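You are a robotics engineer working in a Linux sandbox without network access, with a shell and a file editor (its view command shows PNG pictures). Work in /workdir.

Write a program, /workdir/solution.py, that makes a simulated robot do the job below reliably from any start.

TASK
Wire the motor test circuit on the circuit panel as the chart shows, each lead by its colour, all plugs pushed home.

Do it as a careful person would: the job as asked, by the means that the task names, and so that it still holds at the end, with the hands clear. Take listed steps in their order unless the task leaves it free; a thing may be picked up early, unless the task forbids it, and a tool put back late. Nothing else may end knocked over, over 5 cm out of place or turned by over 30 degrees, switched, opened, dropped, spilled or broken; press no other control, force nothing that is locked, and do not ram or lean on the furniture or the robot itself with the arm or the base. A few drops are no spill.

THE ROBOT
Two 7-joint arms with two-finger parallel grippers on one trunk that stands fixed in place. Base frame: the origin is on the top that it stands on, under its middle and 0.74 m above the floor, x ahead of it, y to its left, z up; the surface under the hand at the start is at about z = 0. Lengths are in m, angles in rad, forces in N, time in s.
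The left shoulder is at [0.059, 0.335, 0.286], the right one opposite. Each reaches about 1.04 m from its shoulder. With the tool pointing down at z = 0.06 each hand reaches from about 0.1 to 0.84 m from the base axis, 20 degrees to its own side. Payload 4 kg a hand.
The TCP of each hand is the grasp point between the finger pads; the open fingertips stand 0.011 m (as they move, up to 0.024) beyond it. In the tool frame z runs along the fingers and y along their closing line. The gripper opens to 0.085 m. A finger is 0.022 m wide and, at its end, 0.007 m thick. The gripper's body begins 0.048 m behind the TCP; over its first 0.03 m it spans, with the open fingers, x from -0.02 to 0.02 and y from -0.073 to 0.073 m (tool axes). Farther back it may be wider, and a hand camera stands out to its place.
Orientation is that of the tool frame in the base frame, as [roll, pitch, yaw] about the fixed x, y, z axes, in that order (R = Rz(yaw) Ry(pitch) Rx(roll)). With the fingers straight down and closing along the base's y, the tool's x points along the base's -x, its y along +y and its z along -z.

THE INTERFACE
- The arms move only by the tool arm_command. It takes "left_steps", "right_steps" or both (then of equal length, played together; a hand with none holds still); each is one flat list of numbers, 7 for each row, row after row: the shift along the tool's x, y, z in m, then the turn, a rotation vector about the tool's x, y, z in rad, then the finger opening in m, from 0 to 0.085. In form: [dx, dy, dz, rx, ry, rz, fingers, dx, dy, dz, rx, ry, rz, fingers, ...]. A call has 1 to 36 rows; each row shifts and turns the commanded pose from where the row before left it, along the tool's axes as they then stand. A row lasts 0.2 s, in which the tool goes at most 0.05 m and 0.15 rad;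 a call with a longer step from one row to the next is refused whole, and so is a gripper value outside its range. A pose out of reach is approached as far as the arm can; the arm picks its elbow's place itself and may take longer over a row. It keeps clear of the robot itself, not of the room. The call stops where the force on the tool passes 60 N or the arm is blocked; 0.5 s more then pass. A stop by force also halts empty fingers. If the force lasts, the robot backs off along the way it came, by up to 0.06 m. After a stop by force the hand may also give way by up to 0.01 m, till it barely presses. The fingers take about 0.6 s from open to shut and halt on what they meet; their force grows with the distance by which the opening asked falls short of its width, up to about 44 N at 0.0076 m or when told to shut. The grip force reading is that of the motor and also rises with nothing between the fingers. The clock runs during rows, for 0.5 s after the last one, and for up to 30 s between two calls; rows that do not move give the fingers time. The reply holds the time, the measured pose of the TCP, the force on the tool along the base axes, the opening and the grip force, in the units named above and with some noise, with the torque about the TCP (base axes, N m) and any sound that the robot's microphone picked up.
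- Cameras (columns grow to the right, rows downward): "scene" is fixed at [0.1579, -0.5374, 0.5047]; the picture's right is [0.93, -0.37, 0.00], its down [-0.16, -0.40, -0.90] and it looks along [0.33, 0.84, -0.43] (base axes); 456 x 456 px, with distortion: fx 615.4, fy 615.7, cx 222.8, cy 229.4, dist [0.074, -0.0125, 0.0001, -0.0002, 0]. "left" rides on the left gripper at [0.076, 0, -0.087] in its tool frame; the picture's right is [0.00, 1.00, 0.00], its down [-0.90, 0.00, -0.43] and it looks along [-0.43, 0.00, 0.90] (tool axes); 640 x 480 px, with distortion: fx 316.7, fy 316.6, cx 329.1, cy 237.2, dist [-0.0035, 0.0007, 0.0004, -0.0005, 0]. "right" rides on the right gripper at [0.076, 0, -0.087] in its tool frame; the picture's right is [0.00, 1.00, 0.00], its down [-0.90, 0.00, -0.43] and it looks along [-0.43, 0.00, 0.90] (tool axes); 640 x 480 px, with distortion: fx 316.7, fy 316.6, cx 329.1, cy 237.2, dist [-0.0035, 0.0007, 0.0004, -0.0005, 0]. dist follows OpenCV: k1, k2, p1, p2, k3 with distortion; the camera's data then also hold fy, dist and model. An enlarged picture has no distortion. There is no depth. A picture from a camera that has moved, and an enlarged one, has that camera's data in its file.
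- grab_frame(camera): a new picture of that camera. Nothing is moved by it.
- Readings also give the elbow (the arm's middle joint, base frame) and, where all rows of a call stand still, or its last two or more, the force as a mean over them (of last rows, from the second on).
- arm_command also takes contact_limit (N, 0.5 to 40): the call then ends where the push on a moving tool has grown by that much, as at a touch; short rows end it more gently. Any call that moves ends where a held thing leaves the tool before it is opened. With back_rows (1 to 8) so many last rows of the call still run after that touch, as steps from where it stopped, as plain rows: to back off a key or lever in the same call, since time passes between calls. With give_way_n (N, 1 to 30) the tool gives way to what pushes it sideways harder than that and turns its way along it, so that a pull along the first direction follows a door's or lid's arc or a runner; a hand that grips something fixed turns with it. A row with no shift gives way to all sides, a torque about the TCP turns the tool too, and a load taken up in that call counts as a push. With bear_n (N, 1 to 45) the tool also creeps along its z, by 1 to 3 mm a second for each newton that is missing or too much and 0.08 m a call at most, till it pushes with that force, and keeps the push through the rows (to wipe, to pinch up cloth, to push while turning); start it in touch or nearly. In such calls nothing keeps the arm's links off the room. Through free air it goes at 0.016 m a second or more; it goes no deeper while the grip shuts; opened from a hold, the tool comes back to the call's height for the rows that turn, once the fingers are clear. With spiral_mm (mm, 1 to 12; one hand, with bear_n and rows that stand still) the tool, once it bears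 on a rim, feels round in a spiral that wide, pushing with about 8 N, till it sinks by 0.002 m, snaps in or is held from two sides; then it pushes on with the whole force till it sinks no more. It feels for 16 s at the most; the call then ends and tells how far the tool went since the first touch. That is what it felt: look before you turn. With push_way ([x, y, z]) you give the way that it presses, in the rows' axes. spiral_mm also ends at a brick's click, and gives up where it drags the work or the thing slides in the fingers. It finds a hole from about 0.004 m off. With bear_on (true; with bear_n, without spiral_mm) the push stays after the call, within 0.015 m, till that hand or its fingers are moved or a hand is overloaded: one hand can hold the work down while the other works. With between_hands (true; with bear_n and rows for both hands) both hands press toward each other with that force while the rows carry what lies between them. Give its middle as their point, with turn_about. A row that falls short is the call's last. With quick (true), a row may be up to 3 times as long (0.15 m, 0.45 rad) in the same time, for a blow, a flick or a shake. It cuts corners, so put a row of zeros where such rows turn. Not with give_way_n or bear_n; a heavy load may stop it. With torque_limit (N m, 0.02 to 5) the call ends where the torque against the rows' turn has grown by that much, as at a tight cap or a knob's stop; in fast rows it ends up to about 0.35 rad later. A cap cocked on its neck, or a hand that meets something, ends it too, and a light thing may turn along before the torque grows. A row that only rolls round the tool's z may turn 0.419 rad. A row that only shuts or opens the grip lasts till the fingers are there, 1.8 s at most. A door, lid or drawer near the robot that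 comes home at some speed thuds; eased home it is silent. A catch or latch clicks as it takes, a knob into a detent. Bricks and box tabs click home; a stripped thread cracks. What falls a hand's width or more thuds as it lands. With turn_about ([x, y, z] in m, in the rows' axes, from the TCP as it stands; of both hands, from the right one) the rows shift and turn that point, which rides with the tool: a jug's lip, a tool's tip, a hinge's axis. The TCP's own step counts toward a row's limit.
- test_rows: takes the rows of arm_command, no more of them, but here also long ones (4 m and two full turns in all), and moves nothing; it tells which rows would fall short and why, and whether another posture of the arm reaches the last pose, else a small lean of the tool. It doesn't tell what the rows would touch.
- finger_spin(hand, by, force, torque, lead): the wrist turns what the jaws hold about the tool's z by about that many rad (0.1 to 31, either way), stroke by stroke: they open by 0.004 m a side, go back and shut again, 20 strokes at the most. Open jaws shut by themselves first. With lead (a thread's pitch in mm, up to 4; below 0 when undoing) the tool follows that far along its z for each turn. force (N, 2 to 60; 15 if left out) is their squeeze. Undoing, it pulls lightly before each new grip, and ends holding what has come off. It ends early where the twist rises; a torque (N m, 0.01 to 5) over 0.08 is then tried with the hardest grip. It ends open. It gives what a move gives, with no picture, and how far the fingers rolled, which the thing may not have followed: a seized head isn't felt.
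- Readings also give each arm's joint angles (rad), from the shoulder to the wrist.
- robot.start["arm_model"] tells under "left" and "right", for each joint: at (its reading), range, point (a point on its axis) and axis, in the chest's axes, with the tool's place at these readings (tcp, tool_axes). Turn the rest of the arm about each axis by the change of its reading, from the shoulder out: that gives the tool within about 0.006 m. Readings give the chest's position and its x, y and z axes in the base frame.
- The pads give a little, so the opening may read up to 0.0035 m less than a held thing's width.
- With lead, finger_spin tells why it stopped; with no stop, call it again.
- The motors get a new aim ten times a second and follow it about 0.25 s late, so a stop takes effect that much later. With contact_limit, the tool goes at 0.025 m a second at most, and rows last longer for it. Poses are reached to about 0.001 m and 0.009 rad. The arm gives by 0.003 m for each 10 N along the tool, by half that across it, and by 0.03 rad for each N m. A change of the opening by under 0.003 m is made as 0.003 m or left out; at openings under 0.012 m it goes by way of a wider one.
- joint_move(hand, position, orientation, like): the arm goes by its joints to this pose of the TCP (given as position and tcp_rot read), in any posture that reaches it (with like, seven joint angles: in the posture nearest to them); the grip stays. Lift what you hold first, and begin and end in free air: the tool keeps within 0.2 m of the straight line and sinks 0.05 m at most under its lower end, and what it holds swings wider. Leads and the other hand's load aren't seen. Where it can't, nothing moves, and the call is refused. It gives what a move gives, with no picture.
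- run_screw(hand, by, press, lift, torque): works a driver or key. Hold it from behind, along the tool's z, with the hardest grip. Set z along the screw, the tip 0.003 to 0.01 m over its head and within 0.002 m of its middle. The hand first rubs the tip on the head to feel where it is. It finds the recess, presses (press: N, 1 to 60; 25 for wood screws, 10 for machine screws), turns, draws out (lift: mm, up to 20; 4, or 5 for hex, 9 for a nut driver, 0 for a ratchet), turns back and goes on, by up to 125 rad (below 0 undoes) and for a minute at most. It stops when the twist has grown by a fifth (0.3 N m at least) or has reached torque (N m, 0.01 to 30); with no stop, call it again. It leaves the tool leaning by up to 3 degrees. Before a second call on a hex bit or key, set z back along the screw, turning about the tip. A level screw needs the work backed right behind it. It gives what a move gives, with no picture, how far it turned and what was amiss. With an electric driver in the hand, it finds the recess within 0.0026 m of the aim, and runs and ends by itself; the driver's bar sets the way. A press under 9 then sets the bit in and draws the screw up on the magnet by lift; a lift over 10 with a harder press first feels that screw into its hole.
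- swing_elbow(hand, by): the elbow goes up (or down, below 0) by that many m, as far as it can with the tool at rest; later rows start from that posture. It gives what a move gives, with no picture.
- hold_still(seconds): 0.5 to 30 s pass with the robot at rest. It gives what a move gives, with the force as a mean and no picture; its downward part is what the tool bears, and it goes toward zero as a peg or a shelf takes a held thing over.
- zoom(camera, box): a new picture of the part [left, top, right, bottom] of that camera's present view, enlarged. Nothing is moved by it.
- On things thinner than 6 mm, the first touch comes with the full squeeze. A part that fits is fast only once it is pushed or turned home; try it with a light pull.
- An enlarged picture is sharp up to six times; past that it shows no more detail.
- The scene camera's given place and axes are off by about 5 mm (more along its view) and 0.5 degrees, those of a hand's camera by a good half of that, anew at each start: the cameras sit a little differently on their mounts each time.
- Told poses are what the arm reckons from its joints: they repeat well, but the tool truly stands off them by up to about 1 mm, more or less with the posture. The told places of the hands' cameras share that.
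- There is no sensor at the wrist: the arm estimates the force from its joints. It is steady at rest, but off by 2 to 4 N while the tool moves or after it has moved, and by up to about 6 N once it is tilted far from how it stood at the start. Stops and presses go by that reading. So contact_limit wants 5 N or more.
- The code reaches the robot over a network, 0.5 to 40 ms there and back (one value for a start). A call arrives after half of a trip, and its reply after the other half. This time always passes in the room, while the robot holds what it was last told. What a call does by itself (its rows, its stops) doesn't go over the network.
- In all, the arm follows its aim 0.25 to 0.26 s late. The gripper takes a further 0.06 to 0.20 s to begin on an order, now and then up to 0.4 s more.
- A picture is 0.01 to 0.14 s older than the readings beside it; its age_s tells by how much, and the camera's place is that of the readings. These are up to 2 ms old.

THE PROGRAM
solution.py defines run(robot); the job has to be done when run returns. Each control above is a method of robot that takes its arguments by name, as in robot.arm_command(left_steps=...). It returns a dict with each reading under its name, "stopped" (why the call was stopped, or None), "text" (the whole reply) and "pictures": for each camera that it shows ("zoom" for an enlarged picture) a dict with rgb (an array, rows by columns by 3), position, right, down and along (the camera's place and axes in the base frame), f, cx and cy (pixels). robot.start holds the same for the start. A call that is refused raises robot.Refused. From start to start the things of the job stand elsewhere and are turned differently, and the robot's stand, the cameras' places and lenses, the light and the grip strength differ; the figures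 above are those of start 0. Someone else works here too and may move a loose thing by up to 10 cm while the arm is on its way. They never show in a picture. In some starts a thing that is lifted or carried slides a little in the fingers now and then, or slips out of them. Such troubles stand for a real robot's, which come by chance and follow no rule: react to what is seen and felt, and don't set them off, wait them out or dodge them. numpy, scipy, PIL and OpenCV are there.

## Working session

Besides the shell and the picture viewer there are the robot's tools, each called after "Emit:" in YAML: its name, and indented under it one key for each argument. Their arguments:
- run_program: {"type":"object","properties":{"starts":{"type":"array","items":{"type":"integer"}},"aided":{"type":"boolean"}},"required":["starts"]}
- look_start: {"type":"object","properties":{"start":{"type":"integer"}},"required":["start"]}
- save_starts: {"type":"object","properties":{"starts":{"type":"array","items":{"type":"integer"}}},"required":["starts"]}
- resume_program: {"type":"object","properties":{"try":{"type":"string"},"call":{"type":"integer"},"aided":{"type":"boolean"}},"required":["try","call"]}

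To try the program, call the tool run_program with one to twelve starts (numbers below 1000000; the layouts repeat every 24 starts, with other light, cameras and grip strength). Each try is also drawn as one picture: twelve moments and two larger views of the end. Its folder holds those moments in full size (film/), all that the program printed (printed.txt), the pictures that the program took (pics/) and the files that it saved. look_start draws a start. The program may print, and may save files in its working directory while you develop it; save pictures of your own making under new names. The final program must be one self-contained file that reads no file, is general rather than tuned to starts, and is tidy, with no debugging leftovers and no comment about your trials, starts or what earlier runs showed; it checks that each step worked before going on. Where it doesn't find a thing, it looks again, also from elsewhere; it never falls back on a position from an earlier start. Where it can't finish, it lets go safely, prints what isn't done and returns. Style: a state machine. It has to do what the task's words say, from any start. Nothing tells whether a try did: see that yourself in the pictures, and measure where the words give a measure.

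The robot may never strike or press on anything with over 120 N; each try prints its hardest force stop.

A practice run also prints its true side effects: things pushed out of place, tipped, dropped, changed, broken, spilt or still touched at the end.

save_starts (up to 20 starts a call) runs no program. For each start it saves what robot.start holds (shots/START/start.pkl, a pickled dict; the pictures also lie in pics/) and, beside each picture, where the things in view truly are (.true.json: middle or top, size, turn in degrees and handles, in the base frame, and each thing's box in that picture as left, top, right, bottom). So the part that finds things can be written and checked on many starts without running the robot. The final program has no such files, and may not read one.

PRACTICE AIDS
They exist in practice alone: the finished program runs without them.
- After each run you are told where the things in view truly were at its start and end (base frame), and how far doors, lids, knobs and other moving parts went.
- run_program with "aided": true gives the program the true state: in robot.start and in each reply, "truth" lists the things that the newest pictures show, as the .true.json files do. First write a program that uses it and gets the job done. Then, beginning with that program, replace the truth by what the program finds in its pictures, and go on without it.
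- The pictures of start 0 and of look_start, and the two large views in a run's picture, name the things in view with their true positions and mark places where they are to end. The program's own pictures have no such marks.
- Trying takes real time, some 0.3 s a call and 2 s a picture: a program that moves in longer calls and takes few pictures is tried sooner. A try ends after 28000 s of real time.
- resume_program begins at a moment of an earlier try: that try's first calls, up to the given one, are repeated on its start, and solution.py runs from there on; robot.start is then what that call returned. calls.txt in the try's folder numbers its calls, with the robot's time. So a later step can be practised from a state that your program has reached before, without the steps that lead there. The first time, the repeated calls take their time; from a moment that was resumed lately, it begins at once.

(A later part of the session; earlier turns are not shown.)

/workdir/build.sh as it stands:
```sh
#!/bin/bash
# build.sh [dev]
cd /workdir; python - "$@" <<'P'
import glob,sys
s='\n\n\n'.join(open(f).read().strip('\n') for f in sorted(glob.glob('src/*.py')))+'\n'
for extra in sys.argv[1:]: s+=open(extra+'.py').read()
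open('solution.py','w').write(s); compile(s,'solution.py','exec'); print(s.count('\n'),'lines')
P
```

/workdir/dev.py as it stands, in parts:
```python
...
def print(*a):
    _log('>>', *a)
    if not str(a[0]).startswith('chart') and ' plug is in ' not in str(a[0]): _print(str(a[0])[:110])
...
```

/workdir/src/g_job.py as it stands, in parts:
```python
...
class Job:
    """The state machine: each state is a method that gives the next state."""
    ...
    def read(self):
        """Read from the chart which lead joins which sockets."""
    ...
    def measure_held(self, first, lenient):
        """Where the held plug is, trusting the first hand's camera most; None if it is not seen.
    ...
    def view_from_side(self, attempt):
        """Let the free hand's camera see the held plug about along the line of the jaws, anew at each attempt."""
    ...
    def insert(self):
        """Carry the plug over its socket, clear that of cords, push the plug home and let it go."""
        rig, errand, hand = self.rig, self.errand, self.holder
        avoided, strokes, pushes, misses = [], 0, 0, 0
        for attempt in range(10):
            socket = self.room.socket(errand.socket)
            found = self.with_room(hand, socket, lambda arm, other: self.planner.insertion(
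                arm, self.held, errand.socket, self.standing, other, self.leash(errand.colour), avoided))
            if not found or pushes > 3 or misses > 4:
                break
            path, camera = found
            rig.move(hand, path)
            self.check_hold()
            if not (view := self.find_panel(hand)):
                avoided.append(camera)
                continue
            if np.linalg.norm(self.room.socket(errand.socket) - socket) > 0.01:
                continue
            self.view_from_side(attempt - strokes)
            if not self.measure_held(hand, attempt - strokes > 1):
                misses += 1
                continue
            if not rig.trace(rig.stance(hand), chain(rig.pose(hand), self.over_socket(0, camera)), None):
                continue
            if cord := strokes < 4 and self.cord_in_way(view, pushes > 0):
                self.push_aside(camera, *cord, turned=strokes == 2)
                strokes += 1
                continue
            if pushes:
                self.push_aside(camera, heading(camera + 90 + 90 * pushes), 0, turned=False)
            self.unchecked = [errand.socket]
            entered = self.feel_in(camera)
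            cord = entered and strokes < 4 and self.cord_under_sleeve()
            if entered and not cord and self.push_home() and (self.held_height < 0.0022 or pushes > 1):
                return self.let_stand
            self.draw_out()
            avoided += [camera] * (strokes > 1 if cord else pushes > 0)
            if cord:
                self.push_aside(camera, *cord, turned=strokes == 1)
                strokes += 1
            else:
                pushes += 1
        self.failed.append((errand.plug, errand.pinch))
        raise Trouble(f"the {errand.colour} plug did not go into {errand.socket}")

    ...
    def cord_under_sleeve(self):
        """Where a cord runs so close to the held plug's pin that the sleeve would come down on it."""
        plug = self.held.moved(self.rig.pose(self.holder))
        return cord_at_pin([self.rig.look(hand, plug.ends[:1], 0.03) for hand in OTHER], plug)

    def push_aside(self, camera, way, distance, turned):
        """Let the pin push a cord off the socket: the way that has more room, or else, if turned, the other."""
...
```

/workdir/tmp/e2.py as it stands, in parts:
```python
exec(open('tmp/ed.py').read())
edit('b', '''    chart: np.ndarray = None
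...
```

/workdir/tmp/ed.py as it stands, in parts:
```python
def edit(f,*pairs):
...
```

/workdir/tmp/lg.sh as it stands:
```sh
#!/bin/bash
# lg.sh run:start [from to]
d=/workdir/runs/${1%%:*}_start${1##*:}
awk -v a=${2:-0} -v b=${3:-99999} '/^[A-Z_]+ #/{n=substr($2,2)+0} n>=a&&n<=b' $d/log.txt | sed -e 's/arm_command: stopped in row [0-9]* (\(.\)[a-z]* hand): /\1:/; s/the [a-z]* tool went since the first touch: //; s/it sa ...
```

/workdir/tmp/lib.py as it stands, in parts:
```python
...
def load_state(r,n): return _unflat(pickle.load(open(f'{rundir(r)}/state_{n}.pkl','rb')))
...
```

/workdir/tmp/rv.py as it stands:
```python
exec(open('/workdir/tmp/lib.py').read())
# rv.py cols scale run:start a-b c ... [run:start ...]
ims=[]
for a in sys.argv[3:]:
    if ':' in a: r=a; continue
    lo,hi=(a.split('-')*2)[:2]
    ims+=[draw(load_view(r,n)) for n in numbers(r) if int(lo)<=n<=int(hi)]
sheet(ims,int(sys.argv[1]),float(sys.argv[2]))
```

```bash
cd /workdir; cat tmp/mkresume.py; grep -n "" runs/034_start127/calls.txt | sed -n 86,94p; tmp/lg.sh 034:127 | sed -n 1,60p
```

```text
import sys,base64,glob
out=[]
for a in sys.argv[1:]:
    r,s,n=a.split(':'); d=glob.glob(f'/workdir/runs/{r}_start{s}')[0]
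    out.append(base64.b64encode(open(f'{d}/state_{n}.pkl','rb').read()))
open('/workdir/resume.py','w').write('_RESUME = %r\n' % out)
86:86 173.1 s zoom
87:87 173.1 s zoom
88:88 173.3 s zoom
89:89 175.1 s arm_command
90:90 176.0 s arm_command
91:91 178.0 s arm_command
92:92 180.1 s arm_command
93:93 182.2 s arm_command
94:94 184.4 s arm_command

SURVEY#0
CALIBRATE#4 | cal rms 0.036 [11, 12, 12, 12, 12, 11]
READ#17
WATCH#22 | red BATTERY + [0.25 0.453 0.006] az -169 el 0 m 0.67 ('left', 1, 10, 0, 0, 0.007) True
APPROACH#30 | [0.25 0.454 0.006] az -169 el 0 m 0.64 err [ 0.1 -0.2 -0.5]
HAND_OVER#36 | meet (0, 20) | held a77 d3 m 0.51 err [ 0.7 -2. 2.9]
INSERT#45 | held a18 d4 m 0.59 err [0.1 0.8 0.8] | p12.4 | snap | home True n2 [0.7 0.4 0.3]
WATCH#60 | red SWITCH 2 [0.284 0.462 0.006] az 127 el 0 m 0.66 ('left', 1, 10, 0, 0, 0.007) True
APPROACH#66 | [0.284 0.462 0.006] az 127 el 0 m 0.66 err [ 0.8 -0.6 -0.5]
HAND_OVER#72 | meet (0, 20) | held a78 d2 m 0.62 err [-0.2 -1.5 0.6]
INSERT#82 | wind 28 | held a16 d1 m 0.48 err [-0.3 -0.2 0.4] | p12.3 | snap | home True n3 [-0.3 -0.1 1. ]
WATCH#99 | blue METER - [0.493 0.443 0.006] az 177 el 0 m 0.64 ('left', 1, 0, 0, 0, 0.007) True
APPROACH#104 | [0.492 0.443 0.006] az 177 el 0 m 0.63 err [ 0.6 0.1 -0.5]
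HAND_OVER#110 | meet (0, 20) | held a87 d3 m 0.64 err [-0.1 -1.7 0.4]
INSERT#120 | held a23 d3 m 0.54 err [-0.5 0.1 1.2] | p12.7 | snap | home True n2 [0.1 0.4 1.1]
WATCH#135 | blue MOTOR + [0.421 0.34 0.008] az 55 el -24 m 0.57 ('left', 1, 10, 0, 0, 0.007) True
APPROACH#141 | [0.421 0.34 0.008] az 54 el -26 m 0.56 err [-0.8 -0.2 0. ]
HAND_OVER#147 | meet (0, 20) | held a80 d0 m 0.65 err [-0.5 -1.6 -0.3]
INSERT#156 | wind 81 | held a21 d1 m 0.54 err [-0.2 -0.2 1.6] | p12.8 | snap | home True n2 [-0.4 0.1 1.4]
WATCH#170 | yellow SWITCH 1 [0.392 0.487 0.006] az -161 el 0 m 0.57 ('left', -1, 0, 0, 0, 0.007) True
APPROACH#175 | [0.391 0.487 0.006] az -162 el 0 m 0.56 err [-0.5 0. -0.5]
HAND_OVER#181 | meet (60, 20) | held a-91 d1 m 0.66 err [-1. -2.7 -0.6]
INSERT#192 | held a19 d2 m 0.47 err [-0.6 0.3 -0.3] | p12.8 | snap | home True n2 [ 0. -0.8 0.5]
WATCH#207 | unroll right [ 0.5 0.6 -1. 1.7 0.8 0.9 2.4] [ 0.9 0.4 -0.4 1.6 0.3 0.9 2.8] | yellow METER + [0.387 0.451 0.006] az 77 el 0 m 0.60 ('left', 1, 0, 0, 0, 0.007) True
APPROACH#214 | [0.388 0.451 0.005] az 77 el -11 m 0.59 err [-0.2 -1.1 0.2]
HAND_OVER#223 | meet (0, 20) | held a77 d3 m 0.46 err [ 0.1 -1.4 -0.3]
INSERT#232 | wind 86 | held a14 d1 m 0.54 err [ 0.3 -0.2 1.4] | p16.2 | p16.4 | p12.9 | snap | home True n2 [-0.2 -0.3 1. ]
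WATCH#252 | green BATTERY - [0.241 0.355 0.006] az -179 el 0 m 0.61 ('left', 1, 20, 0, 0, 0.007) True
APPROACH#259 | [0.241 0.356 0.006] az -179 el 0 m 0.60 err [ 0.4 0.4 -0.5]
HAND_OVER#266 | meet (0, 10) | held a68 d2 m 0.60 err [ 0.3 -1.9 1.7]
INSERT#277 | held a6 d2 m 0.63 err [-0.1 0.4 1.7] | p12.8 | snap | home True n2 [ 0.7 -0. 0.9]
WATCH#291 | panel? [311.1 161.2] -77.8 | green MOTOR - [0.259 0.356 0.008] az 115 el -24 m 0.59 ('left', 1, 40, 8, 0, 0.022) False
APPROACH#297 | [0.26 0.357 0.008] az 115 el -24 m 0.48 err [0.3 0.1 0.6]
LAY_DOWN#304
WATCH#309 | green MOTOR - [0.337 0.482 0.006] az 90 el 0 m 0.60 ('left', 1, 0, 0, 0, 0.007) True
APPROACH#315 | [0.339 0.481 0.006] az 90 el 0 m 0.57 err [ 0.6 -1. 0.5]
HAND_OVER#321 | meet (0, 20) | held a90 d0 m 0.56 err [ 0.5 -1.3 0.6]
INSERT#331 | wind 86 | held not seen | wind 86 | held not seen | wind 86 | held a26 d6 m 0.42 err [-1.3 0.1 1.6] | wind 99 | held a29 d3 m 0.51 err [-1.7 -0.9 0.7] | p12.7 | snap | home True n3 [-1.8 -0.4 0. ]
WATCH#360 | green MOTOR - [0.339 0.481 0.006] az 90 el 0 m 0.57 ('left', 1, 0, 0, 0, 0.007) True
INSPECT#360 | stands red -1.5 | stands red 3.0 | stands blue 1.5 | stands blue 2.0 | stands yellow 1.5 | stands yellow 2.5 | stands green 1.0 | stands green 1.0
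WATCH#371 | green MOTOR - [0.339 0.481 0.006] az 90 el 0 m 0.57 ('left', 1, 0, 0, 0, 0.007) True |>> done: all plugs are home
```

```bash
cd /workdir; grep "INSERT #82" runs/034_start127/log.txt; sed -n 74,82p runs/034_start127/calls.txt; python - <<'E'
exec(open('/workdir/tmp/lib.py').read())
print(load_state('034:127',82)['reading']['t'])
E
python tmp/mkresume.py 034:127:82; cat > expC.py <<'E'

_w = Job.watch
def _stop(self):
    return None if len(self.seated) >= 2 else _w(self)
_stop.__name__ = 'watch'
Job.watch = _stop
E
./build.sh dev resume expC
```

```text
INSERT #82 t=161
74 152.8 s arm_command
75 152.8 s zoom
76 152.9 s zoom
77 154.5 s arm_command
78 156.3 s arm_command
79 157.2 s arm_command
80 158.5 s arm_command
81 159.7 s arm_command
82 161.4 s arm_command
161.4
2653 lines
```

Emit:
resume_program:
  try: "runs/034_start127"
  call: 82
  aided: true

```text
start 127: the program ran to its end; ended at 298 s after 91 calls; force stops 0; side effects: none; picture: runs/037_start127/film.png
truly, at the start (base frame, m): red patch lead middle [0.362, 0.492, 0.005]; red plug middle [0.252, 0.489, 0.006], turned -79.0 degrees; red plug middle [0.259, 0.456, 0.006], turned -79.0 degrees; yellow patch lead middle [0.5, 0.539, 0.002]; yellow plug middle [0.391, 0.523, 0.006], turned -72.0 degrees; yellow plug middle [0.401, 0.49, 0.006], turned -72.0 degrees; blue patch lead middle [0.609, 0.419, 0.002]; blue plug middle [0.501, 0.442, 0.006], turned -93.0 degrees; blue plug middle [0.499, 0.408, 0.006], turned -93.0 degrees; green patch lead middle [0.36, 0.382, 0.002]; green plug middle [0.249, 0.389, 0.006], turned -85.0 degrees; green plug middle [0.252, 0.355, 0.006], turned -85.0 degrees; wiring chart middle [0.59, 0.02, 0.133], turned -83.0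 degrees; circuit panel middle [0.311, 0.161, 0.028], turned -78.0 degrees
truly, at the end (base frame, m): red patch lead middle [0.35, 0.189, 0.068]; red plug middle [0.345, 0.151, 0.05], turned 43.0 degrees; red plug middle [0.32, 0.268, 0.05], turned -65.0 degrees; yellow patch lead middle [0.5, 0.539, 0.002]; yellow plug middle [0.391, 0.523, 0.006], turned -72.0 degrees; yellow plug middle [0.401, 0.49, 0.006], turned -72.0 degrees; blue patch lead middle [0.609, 0.419, 0.002]; blue plug middle [0.501, 0.442, 0.006], turned -93.0 degrees; blue plug middle [0.499, 0.408, 0.006], turned -93.0 degrees; green patch lead middle [0.36, 0.382, 0.002]; green plug middle [0.249, 0.389, 0.006], turned -85.0 degrees; green plug middle [0.252, 0.355, 0.006], turned -85.0 degrees; circuit panel middle [0.311, 0.161, 0.028], turned -78.0 degrees; wiring chart middle [0.59, 0.02, 0.133], turned -83.0 degrees
not done: yellow plug in SWITCH 1, yellow plug in METER +, green plug in BATTERY -, green plug in MOTOR -, blu
t=298 calls=173
```

```bash
cd /workdir; cat runs/037_start127/log.txt; export OMP_NUM_THREADS=1 OPENBLAS_NUM_THREADS=1; ls runs/037_start127 | head -50
```

```text
INSERT #82 t=161
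   wind 28
   panel [310.9 161.3] -77.9
   held [ 4.7 37.7] ang 15 moved [ 1.3 -0.2] 0 m 0.48 w 10.7 err [-1.2 -0.4  0.4] tilt 89/1
   probe -0.2 0.3 12.1
   feel True cam -108
   sleeve (array([-0., -1., -0.]), np.float64(0.003)) #93
   stroke
   wind 29
   panel [311.2 161.3] -77.8
   held [ 4.7 37.6] ang 15 moved [ 0. -0.] 0 m 0.58 w 10.7 err [-0.1  0.   0.2] tilt 89/1
  #107 arm_command: stopped in row 7 (right hand): the force on the tool changed []
   probe -0.8 0.2 15.5
   probe 0.2 -0.1 12.7
   feel True cam -108
   sleeve (array([ 0.259, -0.966, -0.   ]), np.float64(0.0045)) #112
   stroke
   wind 29
   panel [311.  161.4] -77.7
   held [ 4.2 37.7] ang 13 moved [-0.5  0.1] 2 m 0.55 w 10.7 err [-0.5 -0.3  0. ] tilt 88/0
   probe -0.1 0.2 12.4
   feel True cam -108
   sleeve (array([ 0.259, -0.966, -0.   ]), np.float64(0.0045)) #128
   stroke
   wind 29
   panel [310.9 161.1] -77.9
   part l42/45
   held [ 3.5 37.5] ang 16 moved [-0.7 -0.2] 3 m 0.61 w 10.7 err [-1.  -0.2  0.8] tilt 87/2
   probe 0.5 0.2 12.7
   feel True cam -48
   sleeve (array([-0., -1., -0.]), np.float64(0.0045)) #145
   stroke
   wind 87
   panel [310.6 161.2] -77.8
   held not seen
   wind 87
   panel [311.1 161.1] -77.8
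   held [ 3.3 37.9] ang 15 moved [-0.2  0.3] 1 m 0.59 w 10.7 err [-0.9 -0.5  0.8] tilt 88/2
   probe -0.1 0.2 12.7
   feel True cam 12
  #166 arm_command:  ['heard: snap']
   home True n2 [0.  0.1 0.7] F [1.7 6.3 1.7]
   cpu 7
LET_STAND #167 t=290
>> red plug is in SWITCH 2
>> not done: yellow plug in SWITCH 1, yellow plug in METER +, green plug in BATTERY -, green plug in MOTOR -, blue plug in METER -, blue plug in MOTOR +
calls.txt
film
film.png
log.txt
moves.pkl
pics
printed.txt
sleeves.pkl
solution.py
state_167.pkl
state_82.pkl
view_100.pkl
view_102.pkl
view_103.pkl
view_104.pkl
view_111.pkl
view_112.pkl
view_119.pkl
view_121.pkl
view_122.pkl
view_123.pkl
view_127.pkl
view_128.pkl
view_135.pkl
view_139.pkl
view_140.pkl
view_141.pkl
view_144.pkl
view_145.pkl
view_152.pkl
view_155.pkl
view_156.pkl
view_158.pkl
view_160.pkl
view_161.pkl
view_84.pkl
view_86.pkl
view_87.pkl
view_88.pkl
view_92.pkl
view_93.pkl
```

```bash
cd /workdir; export OMP_NUM_THREADS=1 OPENBLAS_NUM_THREADS=1; python tmp/rv.py 4 0.55 037:127 92-93 111-112 127-128 144-145 160-161 84-84 158-158
```

```text
(no output)
```

View /workdir/tmp/a.png

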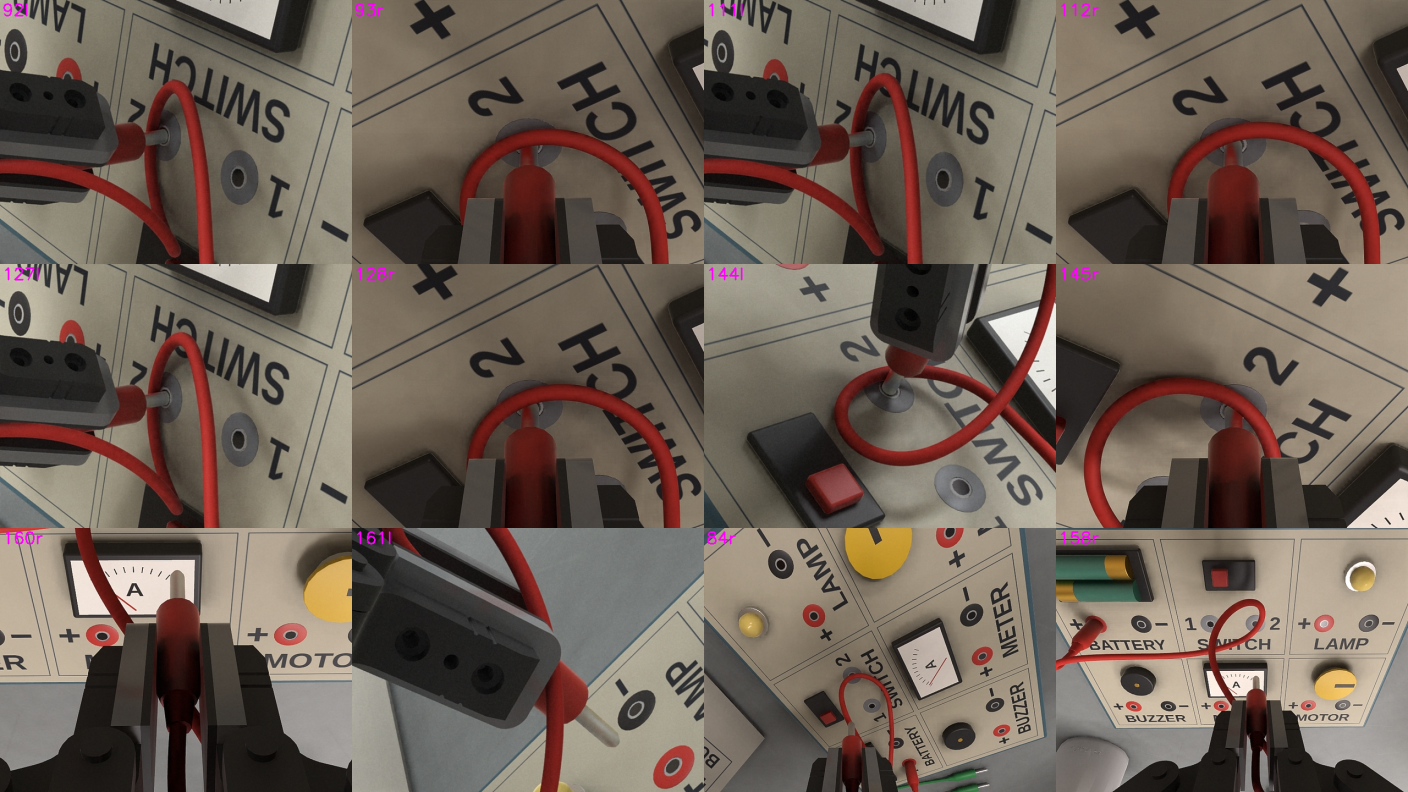

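```bash
cd /workdir; sed -n 120,178p src/f_plans.py
```

```text
class Planner:
    """Finds moves that the arms can make, without moving them."""

    def __init__(self, rig):
        self.rig, self.room = rig, rig.room

    def reach_down(self, stance, grip, other):
        """The path to over a grip near the table, and the stance when lifted again; or None."""
        rig, top = self.rig, raised(grip @ HOVER)
        if not rig.arms[stance.hand].within_reach(np.array([grip, grip @ HOVER, top])).all():
            return None
        if rig.clearance([grip], other, None) < 0 or not (found := rig.route(stance, top, other)):
            return None
        lifted = rig.trace(found[1], chain(top, grip @ HOVER, grip, grip @ HOVER, top), other)
        return lifted and (found[0] + chain(top, grip @ HOVER), lifted)

    def shoving(self, stance, pinch, plug, away, other, seated):
        """The poses in which shut fingertips, a little off its line, push a plug back by its pin; or None."""
        axis = across(plug.axis, UP)
        ahead = plug.front + (PIN + BITE + 0.006) * axis + 0.004 * away
        ahead[2] = SLEEVE / 2 + FACE * (plug.front[2] > FACE)
        start = Pinch(pinch.hand, pinch.side, pinch.lean, 0, 0, BITE).pose(Plug(ahead, axis), self.room)
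        for length in (0.05, 0.035, 0.022) if start is not None else ():
            stroke = [start, *sweep(start, shifted(start, -length * axis), 0.005)]
            path = chain(stance.pose, start @ HOVER, start, stroke[-1], stroke[-1] @ HOVER, pace=0.02)
            if plug_clearance(path, seated) > 0.002 and self.rig.trace(stance, path, other):
                return stroke
        return None

    def upright(self, held, socket, height, camera):
        """The tool's pose that holds a plug's front face so high over a socket, its camera at an azimuth."""
        wanted = frame(self.room.socket(socket) + height * UP, -UP, heading(camera))
        return wanted @ inverse(frame(held.front, held.axis, heading(0)))

    def insertion(self, stance, held, socket, seated, other, leash, tried=()):
        """The path to over a socket and the camera's azimuth there, or None.

        The cord leaves the fingers opposite the camera. It should go off the panel, toward the
        rest of the lead if that still lies beside the panel, and not wind round the hand.
        """
        def cost(camera):
            top = self.upright(held, socket, 0.075, camera)
            return (abs(camera - best) + 20 * (round(camera - best) % 30 > 0)
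                    + 3 * (max(winding([top], leash[0]) - 95, 0) if leash else 0)
                    + 500 * sum(angle_between(heading(camera), heading(old)) < 45 for old in tried))

        outward = (0 if leash else -1, np.sign(SOCKETS[socket][1]), 0)
        best, wound = azimuth(-self.room.panel[:3, :3] @ outward), None
        for camera in sorted(best + np.arange(-165, 181, 15), key=cost):
            top, home = (self.upright(held, socket, height, camera) for height in (0.075, 0))
            if not self.rig.arms[stance.hand].within_reach(home) or plug_clearance([home], seated) < 0.002:
                continue
            found = self.rig.route(stance, top, other, leash)
            if found and self.rig.trace(found[1], chain(top, home, home @ HOVER), other):
                if not leash or winding([stance.pose, *found[0]], leash[0]) < 185:
                    return found[0], camera
                wound = wound or (found[0], camera)
        return wound
```

```bash
cd /workdir; export OMP_NUM_THREADS=1 OPENBLAS_NUM_THREADS=1; cat > tmp/e1.py <<'E'
exec(open('tmp/ed.py').read())
edit('g', '''        avoided, strokes, pushes, misses = [], 0, 0, 0
        for attempt in range(10):''', '''        avoided, strokes, snags, pushes, misses = [], 0, 0, 0, 0
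        for _ in range(14):''',
'''            self.view_from_side(attempt - strokes)
            if not self.measure_held(hand, attempt - strokes > 1):''', '''            self.view_from_side(misses + pushes)
            if not self.measure_held(hand, misses + pushes > 1):''',
'''            cord = entered and strokes < 4 and self.cord_under_sleeve()
''', '''            cord = entered and snags < 5 and self.cord_under_sleeve()
''',
'''            avoided += [camera] * (strokes > 1 if cord else pushes > 0)
            if cord:
                self.push_aside(camera, *cord, turned=strokes == 1)
                strokes += 1
            else:
                pushes += 1
''', '''            if (snags if cord else pushes) > 0:
                avoided.append(camera)
            if cord:
                self.push_aside(camera, *cord, turned=snags == 2)
                snags += 1
            else:
                pushes += 1
''')
E
python tmp/e1.py; ./build.sh dev; cat src/e_rig.py
```

```text
2647 lines
# ---------------------------------------------------------------- moving

def too_near(free):
    """Whether a path with these clearances ends too near to something, or gets nearer to it than it began."""
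    return free[-1] < 0 or free.min() < min(free[0] - MM, 0)


class Rig:
    """The robot's controls, with checks, and paths that keep clear of the room."""

    def __init__(self, robot, room):
        self.robot, self.room, self.reading = robot, room, robot.start
        x, _, z = np.array(self.reading["chest axes"])
        chest = frame(self.reading["chest position"], z, x)
        self.arms = {hand: Arm(self.reading["arm_model"][hand], chest) for hand in OTHER}
        self.opening = {hand: min(self.width(hand), 0.085) for hand in OTHER}
        self.mount = {hand: CAMERA for hand in OTHER}
        self.caution = 0.02
        self.heard = set()

    def pose(self, hand):
        pose = motion(self.reading[f"{hand}_position"])
        pose[:3, :3] = Rotation.from_euler("xyz", self.reading[f"{hand}_tcp_rot"]).as_matrix()
        return pose

    def width(self, hand):
        return self.reading[f"{hand}_gripper_width"]

    def force(self, hand):
        return np.array(self.reading[f"{hand}_force"])

    def stance(self, hand):
        joints = np.array(self.reading[f"{hand}_joint angles"])
        tool, points, _ = self.arms[hand].forward(joints)
        return Stance(hand, joints, self.pose(hand), Arm.skeleton(tool, points))

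    def command(self, hand, steps, **options):
        """Play rows of six numbers with the hand's opening; gives the reason of a stop."""
        for first in range(0, len(steps), 36):
            rows = [float(v) for step in steps[first:first + 36] for v in (*step, self.opening[hand])]
            try:
                self.reading = self.robot.arm_command(**{f"{hand}_steps": rows}, **options)
            except self.robot.Refused as refusal:
                raise Trouble(f"the {hand} hand's move was refused: {refusal}") from refusal
            self.heard.update(word for line in self.reading["text"].splitlines() if line.startswith("heard")
                              for word in ("snap", "pop") if word in line)
            if self.reading["stopped"]:
                return self.reading["stopped"]
        return None

    def play(self, hand, poses, **options):
        """Lead the tool through these poses; gives the reason of a stop."""
        chain = [self.pose(hand), *poses, poses[-1]]
        steps = [inverse(a) @ b for a, b in zip(chain, chain[1:])]
        return self.command(hand, [(*s[:3, 3], *turn_of(s[:3, :3])) for s in steps], **options)

    def paced(self, hand, poses):
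        """A path with more poses where a joint would have to turn so fast that the elbow takes another way."""
        joints, path = self.stance(hand).joints, [self.pose(hand)]
        for pose in poses:
            before, joints = joints, (self.arms[hand].follow(joints, [pose], strict=False) or [joints])[0]
            step, count = inverse(path[-1]) @ pose, int(np.abs(joints - before).max() / 0.165) + 1
            path += [path[-1] @ motion(share * step[:3, 3], share * turn_of(step[:3, :3]))
                     for share in np.arange(1, count + 1) / count]
        return path[1:]

    def sure_part(self, hand, poses):
        """How many of these poses can be played before the elbow, which picks its own way, could meet a wall."""
        stance = self.stance(hand)
        if not (followed := self.arms[hand].follow(stance.joints, poses, strict=False)):
            return len(poses)
        elbows = np.vstack([stance.skeleton[ELBOW], followed[1][:, ELBOW]])
        doubt = np.minimum(0.2 * np.cumsum(np.linalg.norm(np.diff(elbows, axis=0), axis=1)), 0.035)
        free = self.room.side_distance(elbows) - LINK_RADII[ELBOW]
        return int(np.logical_and.accumulate(free[1:] - doubt > min(0.004, free[0] - 0.004)).sum())

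    def move(self, hand, poses, **options):
        """Play a path that has to be followed to its end, in parts where the elbow has little room."""
        poses = self.paced(hand, poses)
        while poses:
            if not (count := self.sure_part(hand, poses)):
                self.raise_elbow(hand)
                poses[:1] = sweep(self.pose(hand), poses[0])
                if not (count := self.sure_part(hand, poses)):
                    raise Trouble(f"the {hand} elbow has no room")
            self.arrive(hand, poses[:count], **options)
            poses = poses[count:]

    def arrive(self, hand, poses, **options):
        """Play a path and check that the hand got to its end; a blocked arm goes back a little."""
        path = [self.pose(hand), *poses]
        stopped = self.play(hand, poses, **options)
        misses = [gap(self.pose(hand), pose) @ np.array([1, 0.2]) for pose in path]
        if stopped and "blocked" in stopped:
            self.play(hand, chain(self.pose(hand), *path[max(np.argmin(misses) - 1, 0)::-1][:4]))
            self.caution = min(self.caution + 0.008, 0.05)
        elif not stopped and 0.004 < misses[-1] < 0.03:
            stopped = self.play(hand, poses[-1:], **options)
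        distance, angle = gap(self.pose(hand), poses[-1])
        if stopped or distance > 0.006 or angle > 0.05:
            raise Trouble(f"the {hand} hand did not arrive ({stopped or 'it fell short'})")

    def attempt(self, hand, poses):
        """Play a path that may be given up on the way; tells whether the hand got to its end."""
        try:
            self.move(hand, poses)
        except Trouble:
            return False
        return True

    def line(self, hand, target, pace=0.04, **options):
        self.move(hand, sweep(self.pose(hand), target, pace), **options)

    def trim(self, hand, target):
        """Take out what is left of the way to a pose that has to be exact."""
        distance, angle = gap(self.pose(hand), target)
        if distance > 0.5 * MM or angle > 0.008:
            self.line(hand, target, 0.01)

    def go(self, hand, target):
        """Travel through free air, from above if there is room, so as not to catch a cord from below.

        Tells whether there was a way.
        """
        for rise in (0.05, 0, 0.05, 0):
            above, other = shifted(target, rise * UP), self.stance(OTHER[hand])
            found, descent = self.route(self.stance(hand), above, other), chain(above, target, pace=0.02)
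            if found and self.trace(found[1], descent, other):
                self.move(hand, found[0] + descent)
                return True
            if not rise:
                self.raise_elbow(hand)
        return False

    def grip(self, hand, opening):
        self.opening[hand] = opening
        self.command(hand, [np.zeros(6)] * 2)

    def unrolling(self, stance, pose=None):
        """A pose, by default just over the present one, and its joint angles with no link rolled round.

        None unless the arm is free to swing there.
        """
        arm, other = self.arms[stance.hand], self.stance(OTHER[stance.hand])
        pose = shifted(stance.pose, 0.04 * UP) if pose is None else pose
        if (joints := arm.unrolled(pose)) is None:
            return None
        way = [arm.forward(each)[:2] for each in np.linspace(stance.joints, joints, 24)]
        tools, skeletons = np.array([tool for tool, _ in way]), np.array([arm.skeleton(*each) for each in way])
        places, ends = tools[:, :3, 3], tools[[0, -1], :3, 3]
        if segment_distance(places, *ends).max() > 0.185 or places[:, 2].min() < ends[:, 2].min() - 0.04:
            return None
        if too_near(self.clearance(tools, other, 0.13)) or too_near(self.link_clearance(skeletons, other)):
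            return None
        return pose, joints

    def unroll(self, hand, anywhere=False):
        """Swing an empty hand's arm back by its joints if a link has rolled round toward its stops.

        With anywhere, the hand may go to a resting place for that.
        """
        stance = self.stance(hand)
        if Arm.roll(stance.joints) < 1 or not self.opening[hand]:
            return
        anywhere, poses = anywhere and Arm.roll(stance.joints) > 1.3, [None]
        if anywhere:
            poses += sorted(self.resting_places(hand), key=lambda pose: gap(stance.pose, pose) @ np.array([1, 0.1]))
        for pose, joints in filter(None, (self.unrolling(stance, each) for each in poses)):
            with contextlib.suppress(self.robot.Refused):
                self.reading = self.robot.joint_move(
                    hand=hand, position=pose[:3, 3].tolist(), like=joints.tolist(),
                    orientation=Rotation.from_matrix(pose[:3, :3]).as_euler("xyz").tolist())
                return
        found = anywhere and self.way_out(hand, self.pose(OTHER[hand])[:3, 3],
                                          lambda end: Arm.roll(end.joints) < 1 or self.unrolling(end), 600)
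        if found and self.attempt(hand, found[0]):
            self.unroll(hand)

    def raise_elbow(self, hand):
        """Undo the elbow's drift to the side, as far as there is room."""
        self.unroll(hand)
        stance = self.stance(hand)
        skeletons = self.arms[hand].swing(stance.joints)
        if len(skeletons):
            free = self.link_clearance(np.concatenate([stance.skeleton[None], skeletons]), self.stance(OTHER[hand]))
            free = free[1:] > min(free[0] - MM, 0.01)
            rise = skeletons[np.logical_and.accumulate(free), ELBOW, 2] - stance.skeleton[ELBOW, 2]
            if len(rise) and rise[-1] > 0.012:
                with contextlib.suppress(self.robot.Refused):
                    self.reading = self.robot.swing_elbow(hand=hand, by=float(rise[-1]))

    def jaws(self, hand):
        """A gripper's boxes as its fingers stand; open ones are drawn a little thicker."""
        boxes = gripper_boxes(self.width(hand) + 0.003)
        inner = gripper_boxes(self.width(hand) - 0.002)[:FINGER_BOXES]
        return np.vstack([boxes, inner]) if self.opening[hand] else boxes

    def screens(self, hand, pose):
        """All that can hide a thing from a hand's camera when its tool has this pose."""
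        other = self.stance(OTHER[hand])
        return [(pose, self.jaws(hand)), (other.pose, self.jaws(other.hand)), *other.screens(), *self.room.screens()]

    def camera(self, hand):
        pose = self.pose(hand)
        return Camera(pose @ self.mount[hand], self.screens(hand, pose))

    def look(self, hand, points=None, margin=0.0):
        """A picture from a hand's camera, enlarged to the part that shows these points."""
        box, camera = np.array([0, 0, 640, 480]), self.camera(hand)
        if points is not None:
            pixels, reach = camera.project(points), margin / camera.pixel_size(points)[:, None]
            low, high = np.clip([(pixels - reach).min(0), (pixels + reach).max(0)], 0, box[2:])
            size = box[2:] * max(((high - low) / box[2:]).max(), 1 / 6)
            low = np.clip((low + high - size) / 2, 0, box[2:] - size)
            box = np.r_[low, low + size]
        reply = self.robot.zoom(camera=hand, box=[int(round(edge)) for edge in box])
        return View(reply["pictures"]["zoom"], self.pose(hand), self.mount[hand], camera.screens)

    def take_view(self, hand, points, sight, distance, top=None):
        """Bring a hand's camera to where it shows most of the points, seen about along sight.

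        With top, a direction, the picture's top should lie that way. Tells whether it got there.
        """
        middle, stance, other = points.mean(0), self.stance(hand), self.stance(OTHER[hand])
        ways = frame(middle, sight, heading(0))[:3, :3]
        options = []
        for (side, off), scale, spin in itertools.product(
                [(0, 0), *itertools.product(range(0, 360, 60), (15, 30))], (1, 0.85, 1.2), range(0, 360, 30)):
            along = ways @ heading(side, off - 90)
            camera = frame(middle - scale * distance * along, along, ways @ heading(spin))
            pose = camera @ motion(turn=(-0.28, 0, 0)) @ inverse(CAMERA)
            way, turn = gap(stance.pose, pose)
            cost = off / 60 + abs(scale - 1) + way + 0.15 * turn
            options.append((cost + (0 if top is None else angle_between(pose[:3, 0], top) / 60), pose))
        costs, poses = map(np.array, zip(*options))
        fit = self.arms[hand].within_reach(poses)
        fit[fit] = self.clearance(poses[fit], other, 0.11) > 0 if fit.any() else False
        queue, rolling = sorted((cost, index, False) for index, cost in enumerate(costs) if fit[index]), set()
        for _ in range(400):
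            if not queue:
                break
            cost, index, rated = heapq.heappop(queue)
            if not rated:
                shown = Camera(poses[index] @ CAMERA, self.screens(hand, poses[index])).shows(points).mean()
                if shown > 0.4:
                    heapq.heappush(queue, (cost + 6 * (1 - shown), index, True))
            elif found := self.route(stance, poses[index], other):
                if Arm.roll(found[1].joints) < max(Arm.roll(stance.joints), 1.3) or index in rolling:
                    return self.attempt(hand, found[0])
                rolling.add(index)
                heapq.heappush(queue, (cost + 0.5, index, True))
        return False

    def resting_places(self, hand):
        """Free poses for an idle hand, with its tool pointing about down."""
        side = self.arms[hand].points[1][1]
        poses = np.array([
            frame((x, side * share, z), heading(0, 90 - tilt), heading(yaw, 1))
            for x, share, z, tilt, yaw in itertools.product(
                (0.2, 0.28, 0.36, 0.44, 0.52), (0.4, 0.8, 1.0, 1.3, 1.6), (0.22, 0.32, 0.42), (-15, 0),
                range(0, 360, 90))])
        poses = poses[self.arms[hand].within_reach(poses)]
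        return poses[self.clearance(poses, self.stance(OTHER[hand]), 0.11) > 0]

    def way_out(self, hand, point, suits=bool, tries=120):
        """The path that takes an idle hand well away from a point to a stance that suits, and that stance; or None."""
        stance, other = self.stance(hand), self.stance(OTHER[hand])
        for pose in sorted(self.resting_places(hand), key=lambda pose: gap(stance.pose, pose) @ np.array([0.2, 0.03])
                           - min(np.linalg.norm((pose[:3, 3] - point) * (1, 1, 0.4)), 0.45))[:tries]:
            if (found := self.route(stance, pose, other)) and suits(found[1]):
                return found
        return None

    def make_room(self, hand, point):
        if found := self.way_out(hand, point):
            self.attempt(hand, found[0])

    def back_off(self, hand):
        """Draw a hand back from whatever it is near, and up."""
        for _ in range(2):
            stance, other = self.stance(hand), self.stance(OTHER[hand])
            back, height = -stance.pose[:3, 2], stance.pose[2, 3]
            if height > 0.145 and np.linalg.norm(stance.pose[:3, 3] - other.pose[:3, 3]) > 0.12:
                return
            rise = max(0.16 - height, 0.04)
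            for shift in (rise * back, rise * UP, rise * UP + 0.05 * heading(0), rise * UP - 0.05 * heading(0)):
                poses = sweep(stance.pose, shifted(stance.pose, shift), 0.02)
                if self.trace(stance, poses, other):
                    self.play(hand, poses)
                    break

    def clearance(self, poses, other, floor):
        """For each pose, how far the gripper is from coming too near anything.

        It has to stay floor above the table; with no floor it may all but touch the
        table, the panel and the other gripper.
        """
        poses = np.array(poses)
        points = np.vstack([FINGER_POINTS, HAND_POINTS]) @ poses[:, :3, :3].transpose(0, 2, 1)
        points += poses[:, None, :3, 3]
        free = np.minimum(self.room.side_distance(points) - np.minimum(MARGINS + 0.008, 0.014),
                          self.room.ground_distance(points) - MARGINS)
        for arm in self.arms.values():
            free = np.minimum(free, segment_distance(points, arm.points[1] * (1, 1, 0), arm.points[1]) - 0.08)
        if floor:
            free = np.minimum(free, points[..., 2] - floor)
        free = free.min(1)
        if other is not None:
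            near = np.linalg.norm(poses[:, None, :3, 3] - other.skeleton, axis=-1).min(1) < 0.36
            if near.any():
                points = points[near]
                links = cdist(points.reshape(-1, 3), other.skeleton) - LINK_RADII - 0.015
                body = box_distance(place(inverse(other.pose), points), HAND_BOXES[FINGER_BOXES:])
                free[near] = np.min([free[near], links.reshape(len(points), -1).min(1),
                                     body.min(1) - (0.02 if floor else 0.002)], axis=0)
        return free

    def link_clearance(self, skeletons, other):
        """For each skeleton, how far the arm is from coming too near anything."""
        links = skeletons[:, 2:]
        free = np.minimum(self.room.side_distance(links), self.room.ground_distance(links)) - self.caution
        if other is not None:
            reach = np.linalg.norm(links[:, :, None] - other.skeleton, axis=-1) - LINK_RADII
            body = box_distance(place(inverse(other.pose), links), HAND_BOXES)
            free = np.min([free, reach.min(-1) - 0.015, body - 0.012], axis=0)
        return (free - LINK_RADII[2:]).min(1)

    def trace(self, stance, poses, other, floor=None):
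        """How the arm stands after these poses, or None if it can't follow them safely."""
        arm = self.arms[stance.hand]
        if not arm.within_reach(np.array(poses[1:] or poses)).all():
            return None
        if too_near(self.clearance([stance.pose, *poses], other, floor)):
            return None
        if not (followed := arm.follow(stance.joints, poses)):
            return None
        joints, skeletons = followed
        if arm.is_flipped(joints) and not arm.is_flipped(stance.joints):
            return None
        if too_near(self.link_clearance(np.concatenate([stance.skeleton[None], skeletons]), other)):
            return None
        return Stance(stance.hand, joints, poses[-1], skeletons[-1])

    def route(self, stance, target, other, leash=None):
        """A path through free air and the stance at its end, or None.

        With a leash, a point and a length, the tool stays so near to that point.
        """
        start = stance.pose
        floor = min(0.11, start[2, 3] - 0.05, target[2, 3] - 0.05)
        if not self.arms[stance.hand].within_reach(target) or self.clearance([target], other, floor) < 0:
            return None
        outward = unit((start[:3, 3] + target[:3, 3] - 2 * self.arms[stance.hand].points[1]) * (1, 1, 0))
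        aside = unit(self.arms[stance.hand].points[1] * (0, 1, 0))
        detours = (0 * UP, 0.08 * UP, 0.05 * UP + 0.08 * outward, 0.05 * UP - 0.08 * outward,
                   0.05 * UP - 0.1 * aside, 0.05 * UP + 0.1 * aside)
        for long_way in (False, True):
            rough = sweep(start, target, 0.04, long_way)[::-3][::-1]
            ending = self.arms[stance.hand].follow(stance.joints, rough, strict=False)
            if not ending or self.link_clearance(ending[1][-1:], other) < -0.005:
                continue
            for detour in detours:
                poses = sweep(start, target, 0.032 if detour.any() else 0.04, long_way)
                if detour.any():
                    bulge = np.minimum(1.3 * np.sin(np.linspace(0, np.pi, len(poses) + 1)[1:]), 1)
                    poses = [shifted(pose, share * detour) for pose, share in zip(poses, bulge)]
                places = np.array([start, *poses])[:, :3, 3]
                if np.linalg.norm(np.diff(places, axis=0), axis=1).max() > 0.049:
                    continue
                if leash:
                    reach = np.linalg.norm(places - leash[0], axis=1)
                    if reach.max() > max(leash[1], reach[0], reach[-1]) + MM:
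                        continue
                if end := self.trace(stance, poses, other, floor):
                    return poses, end
        return None
```

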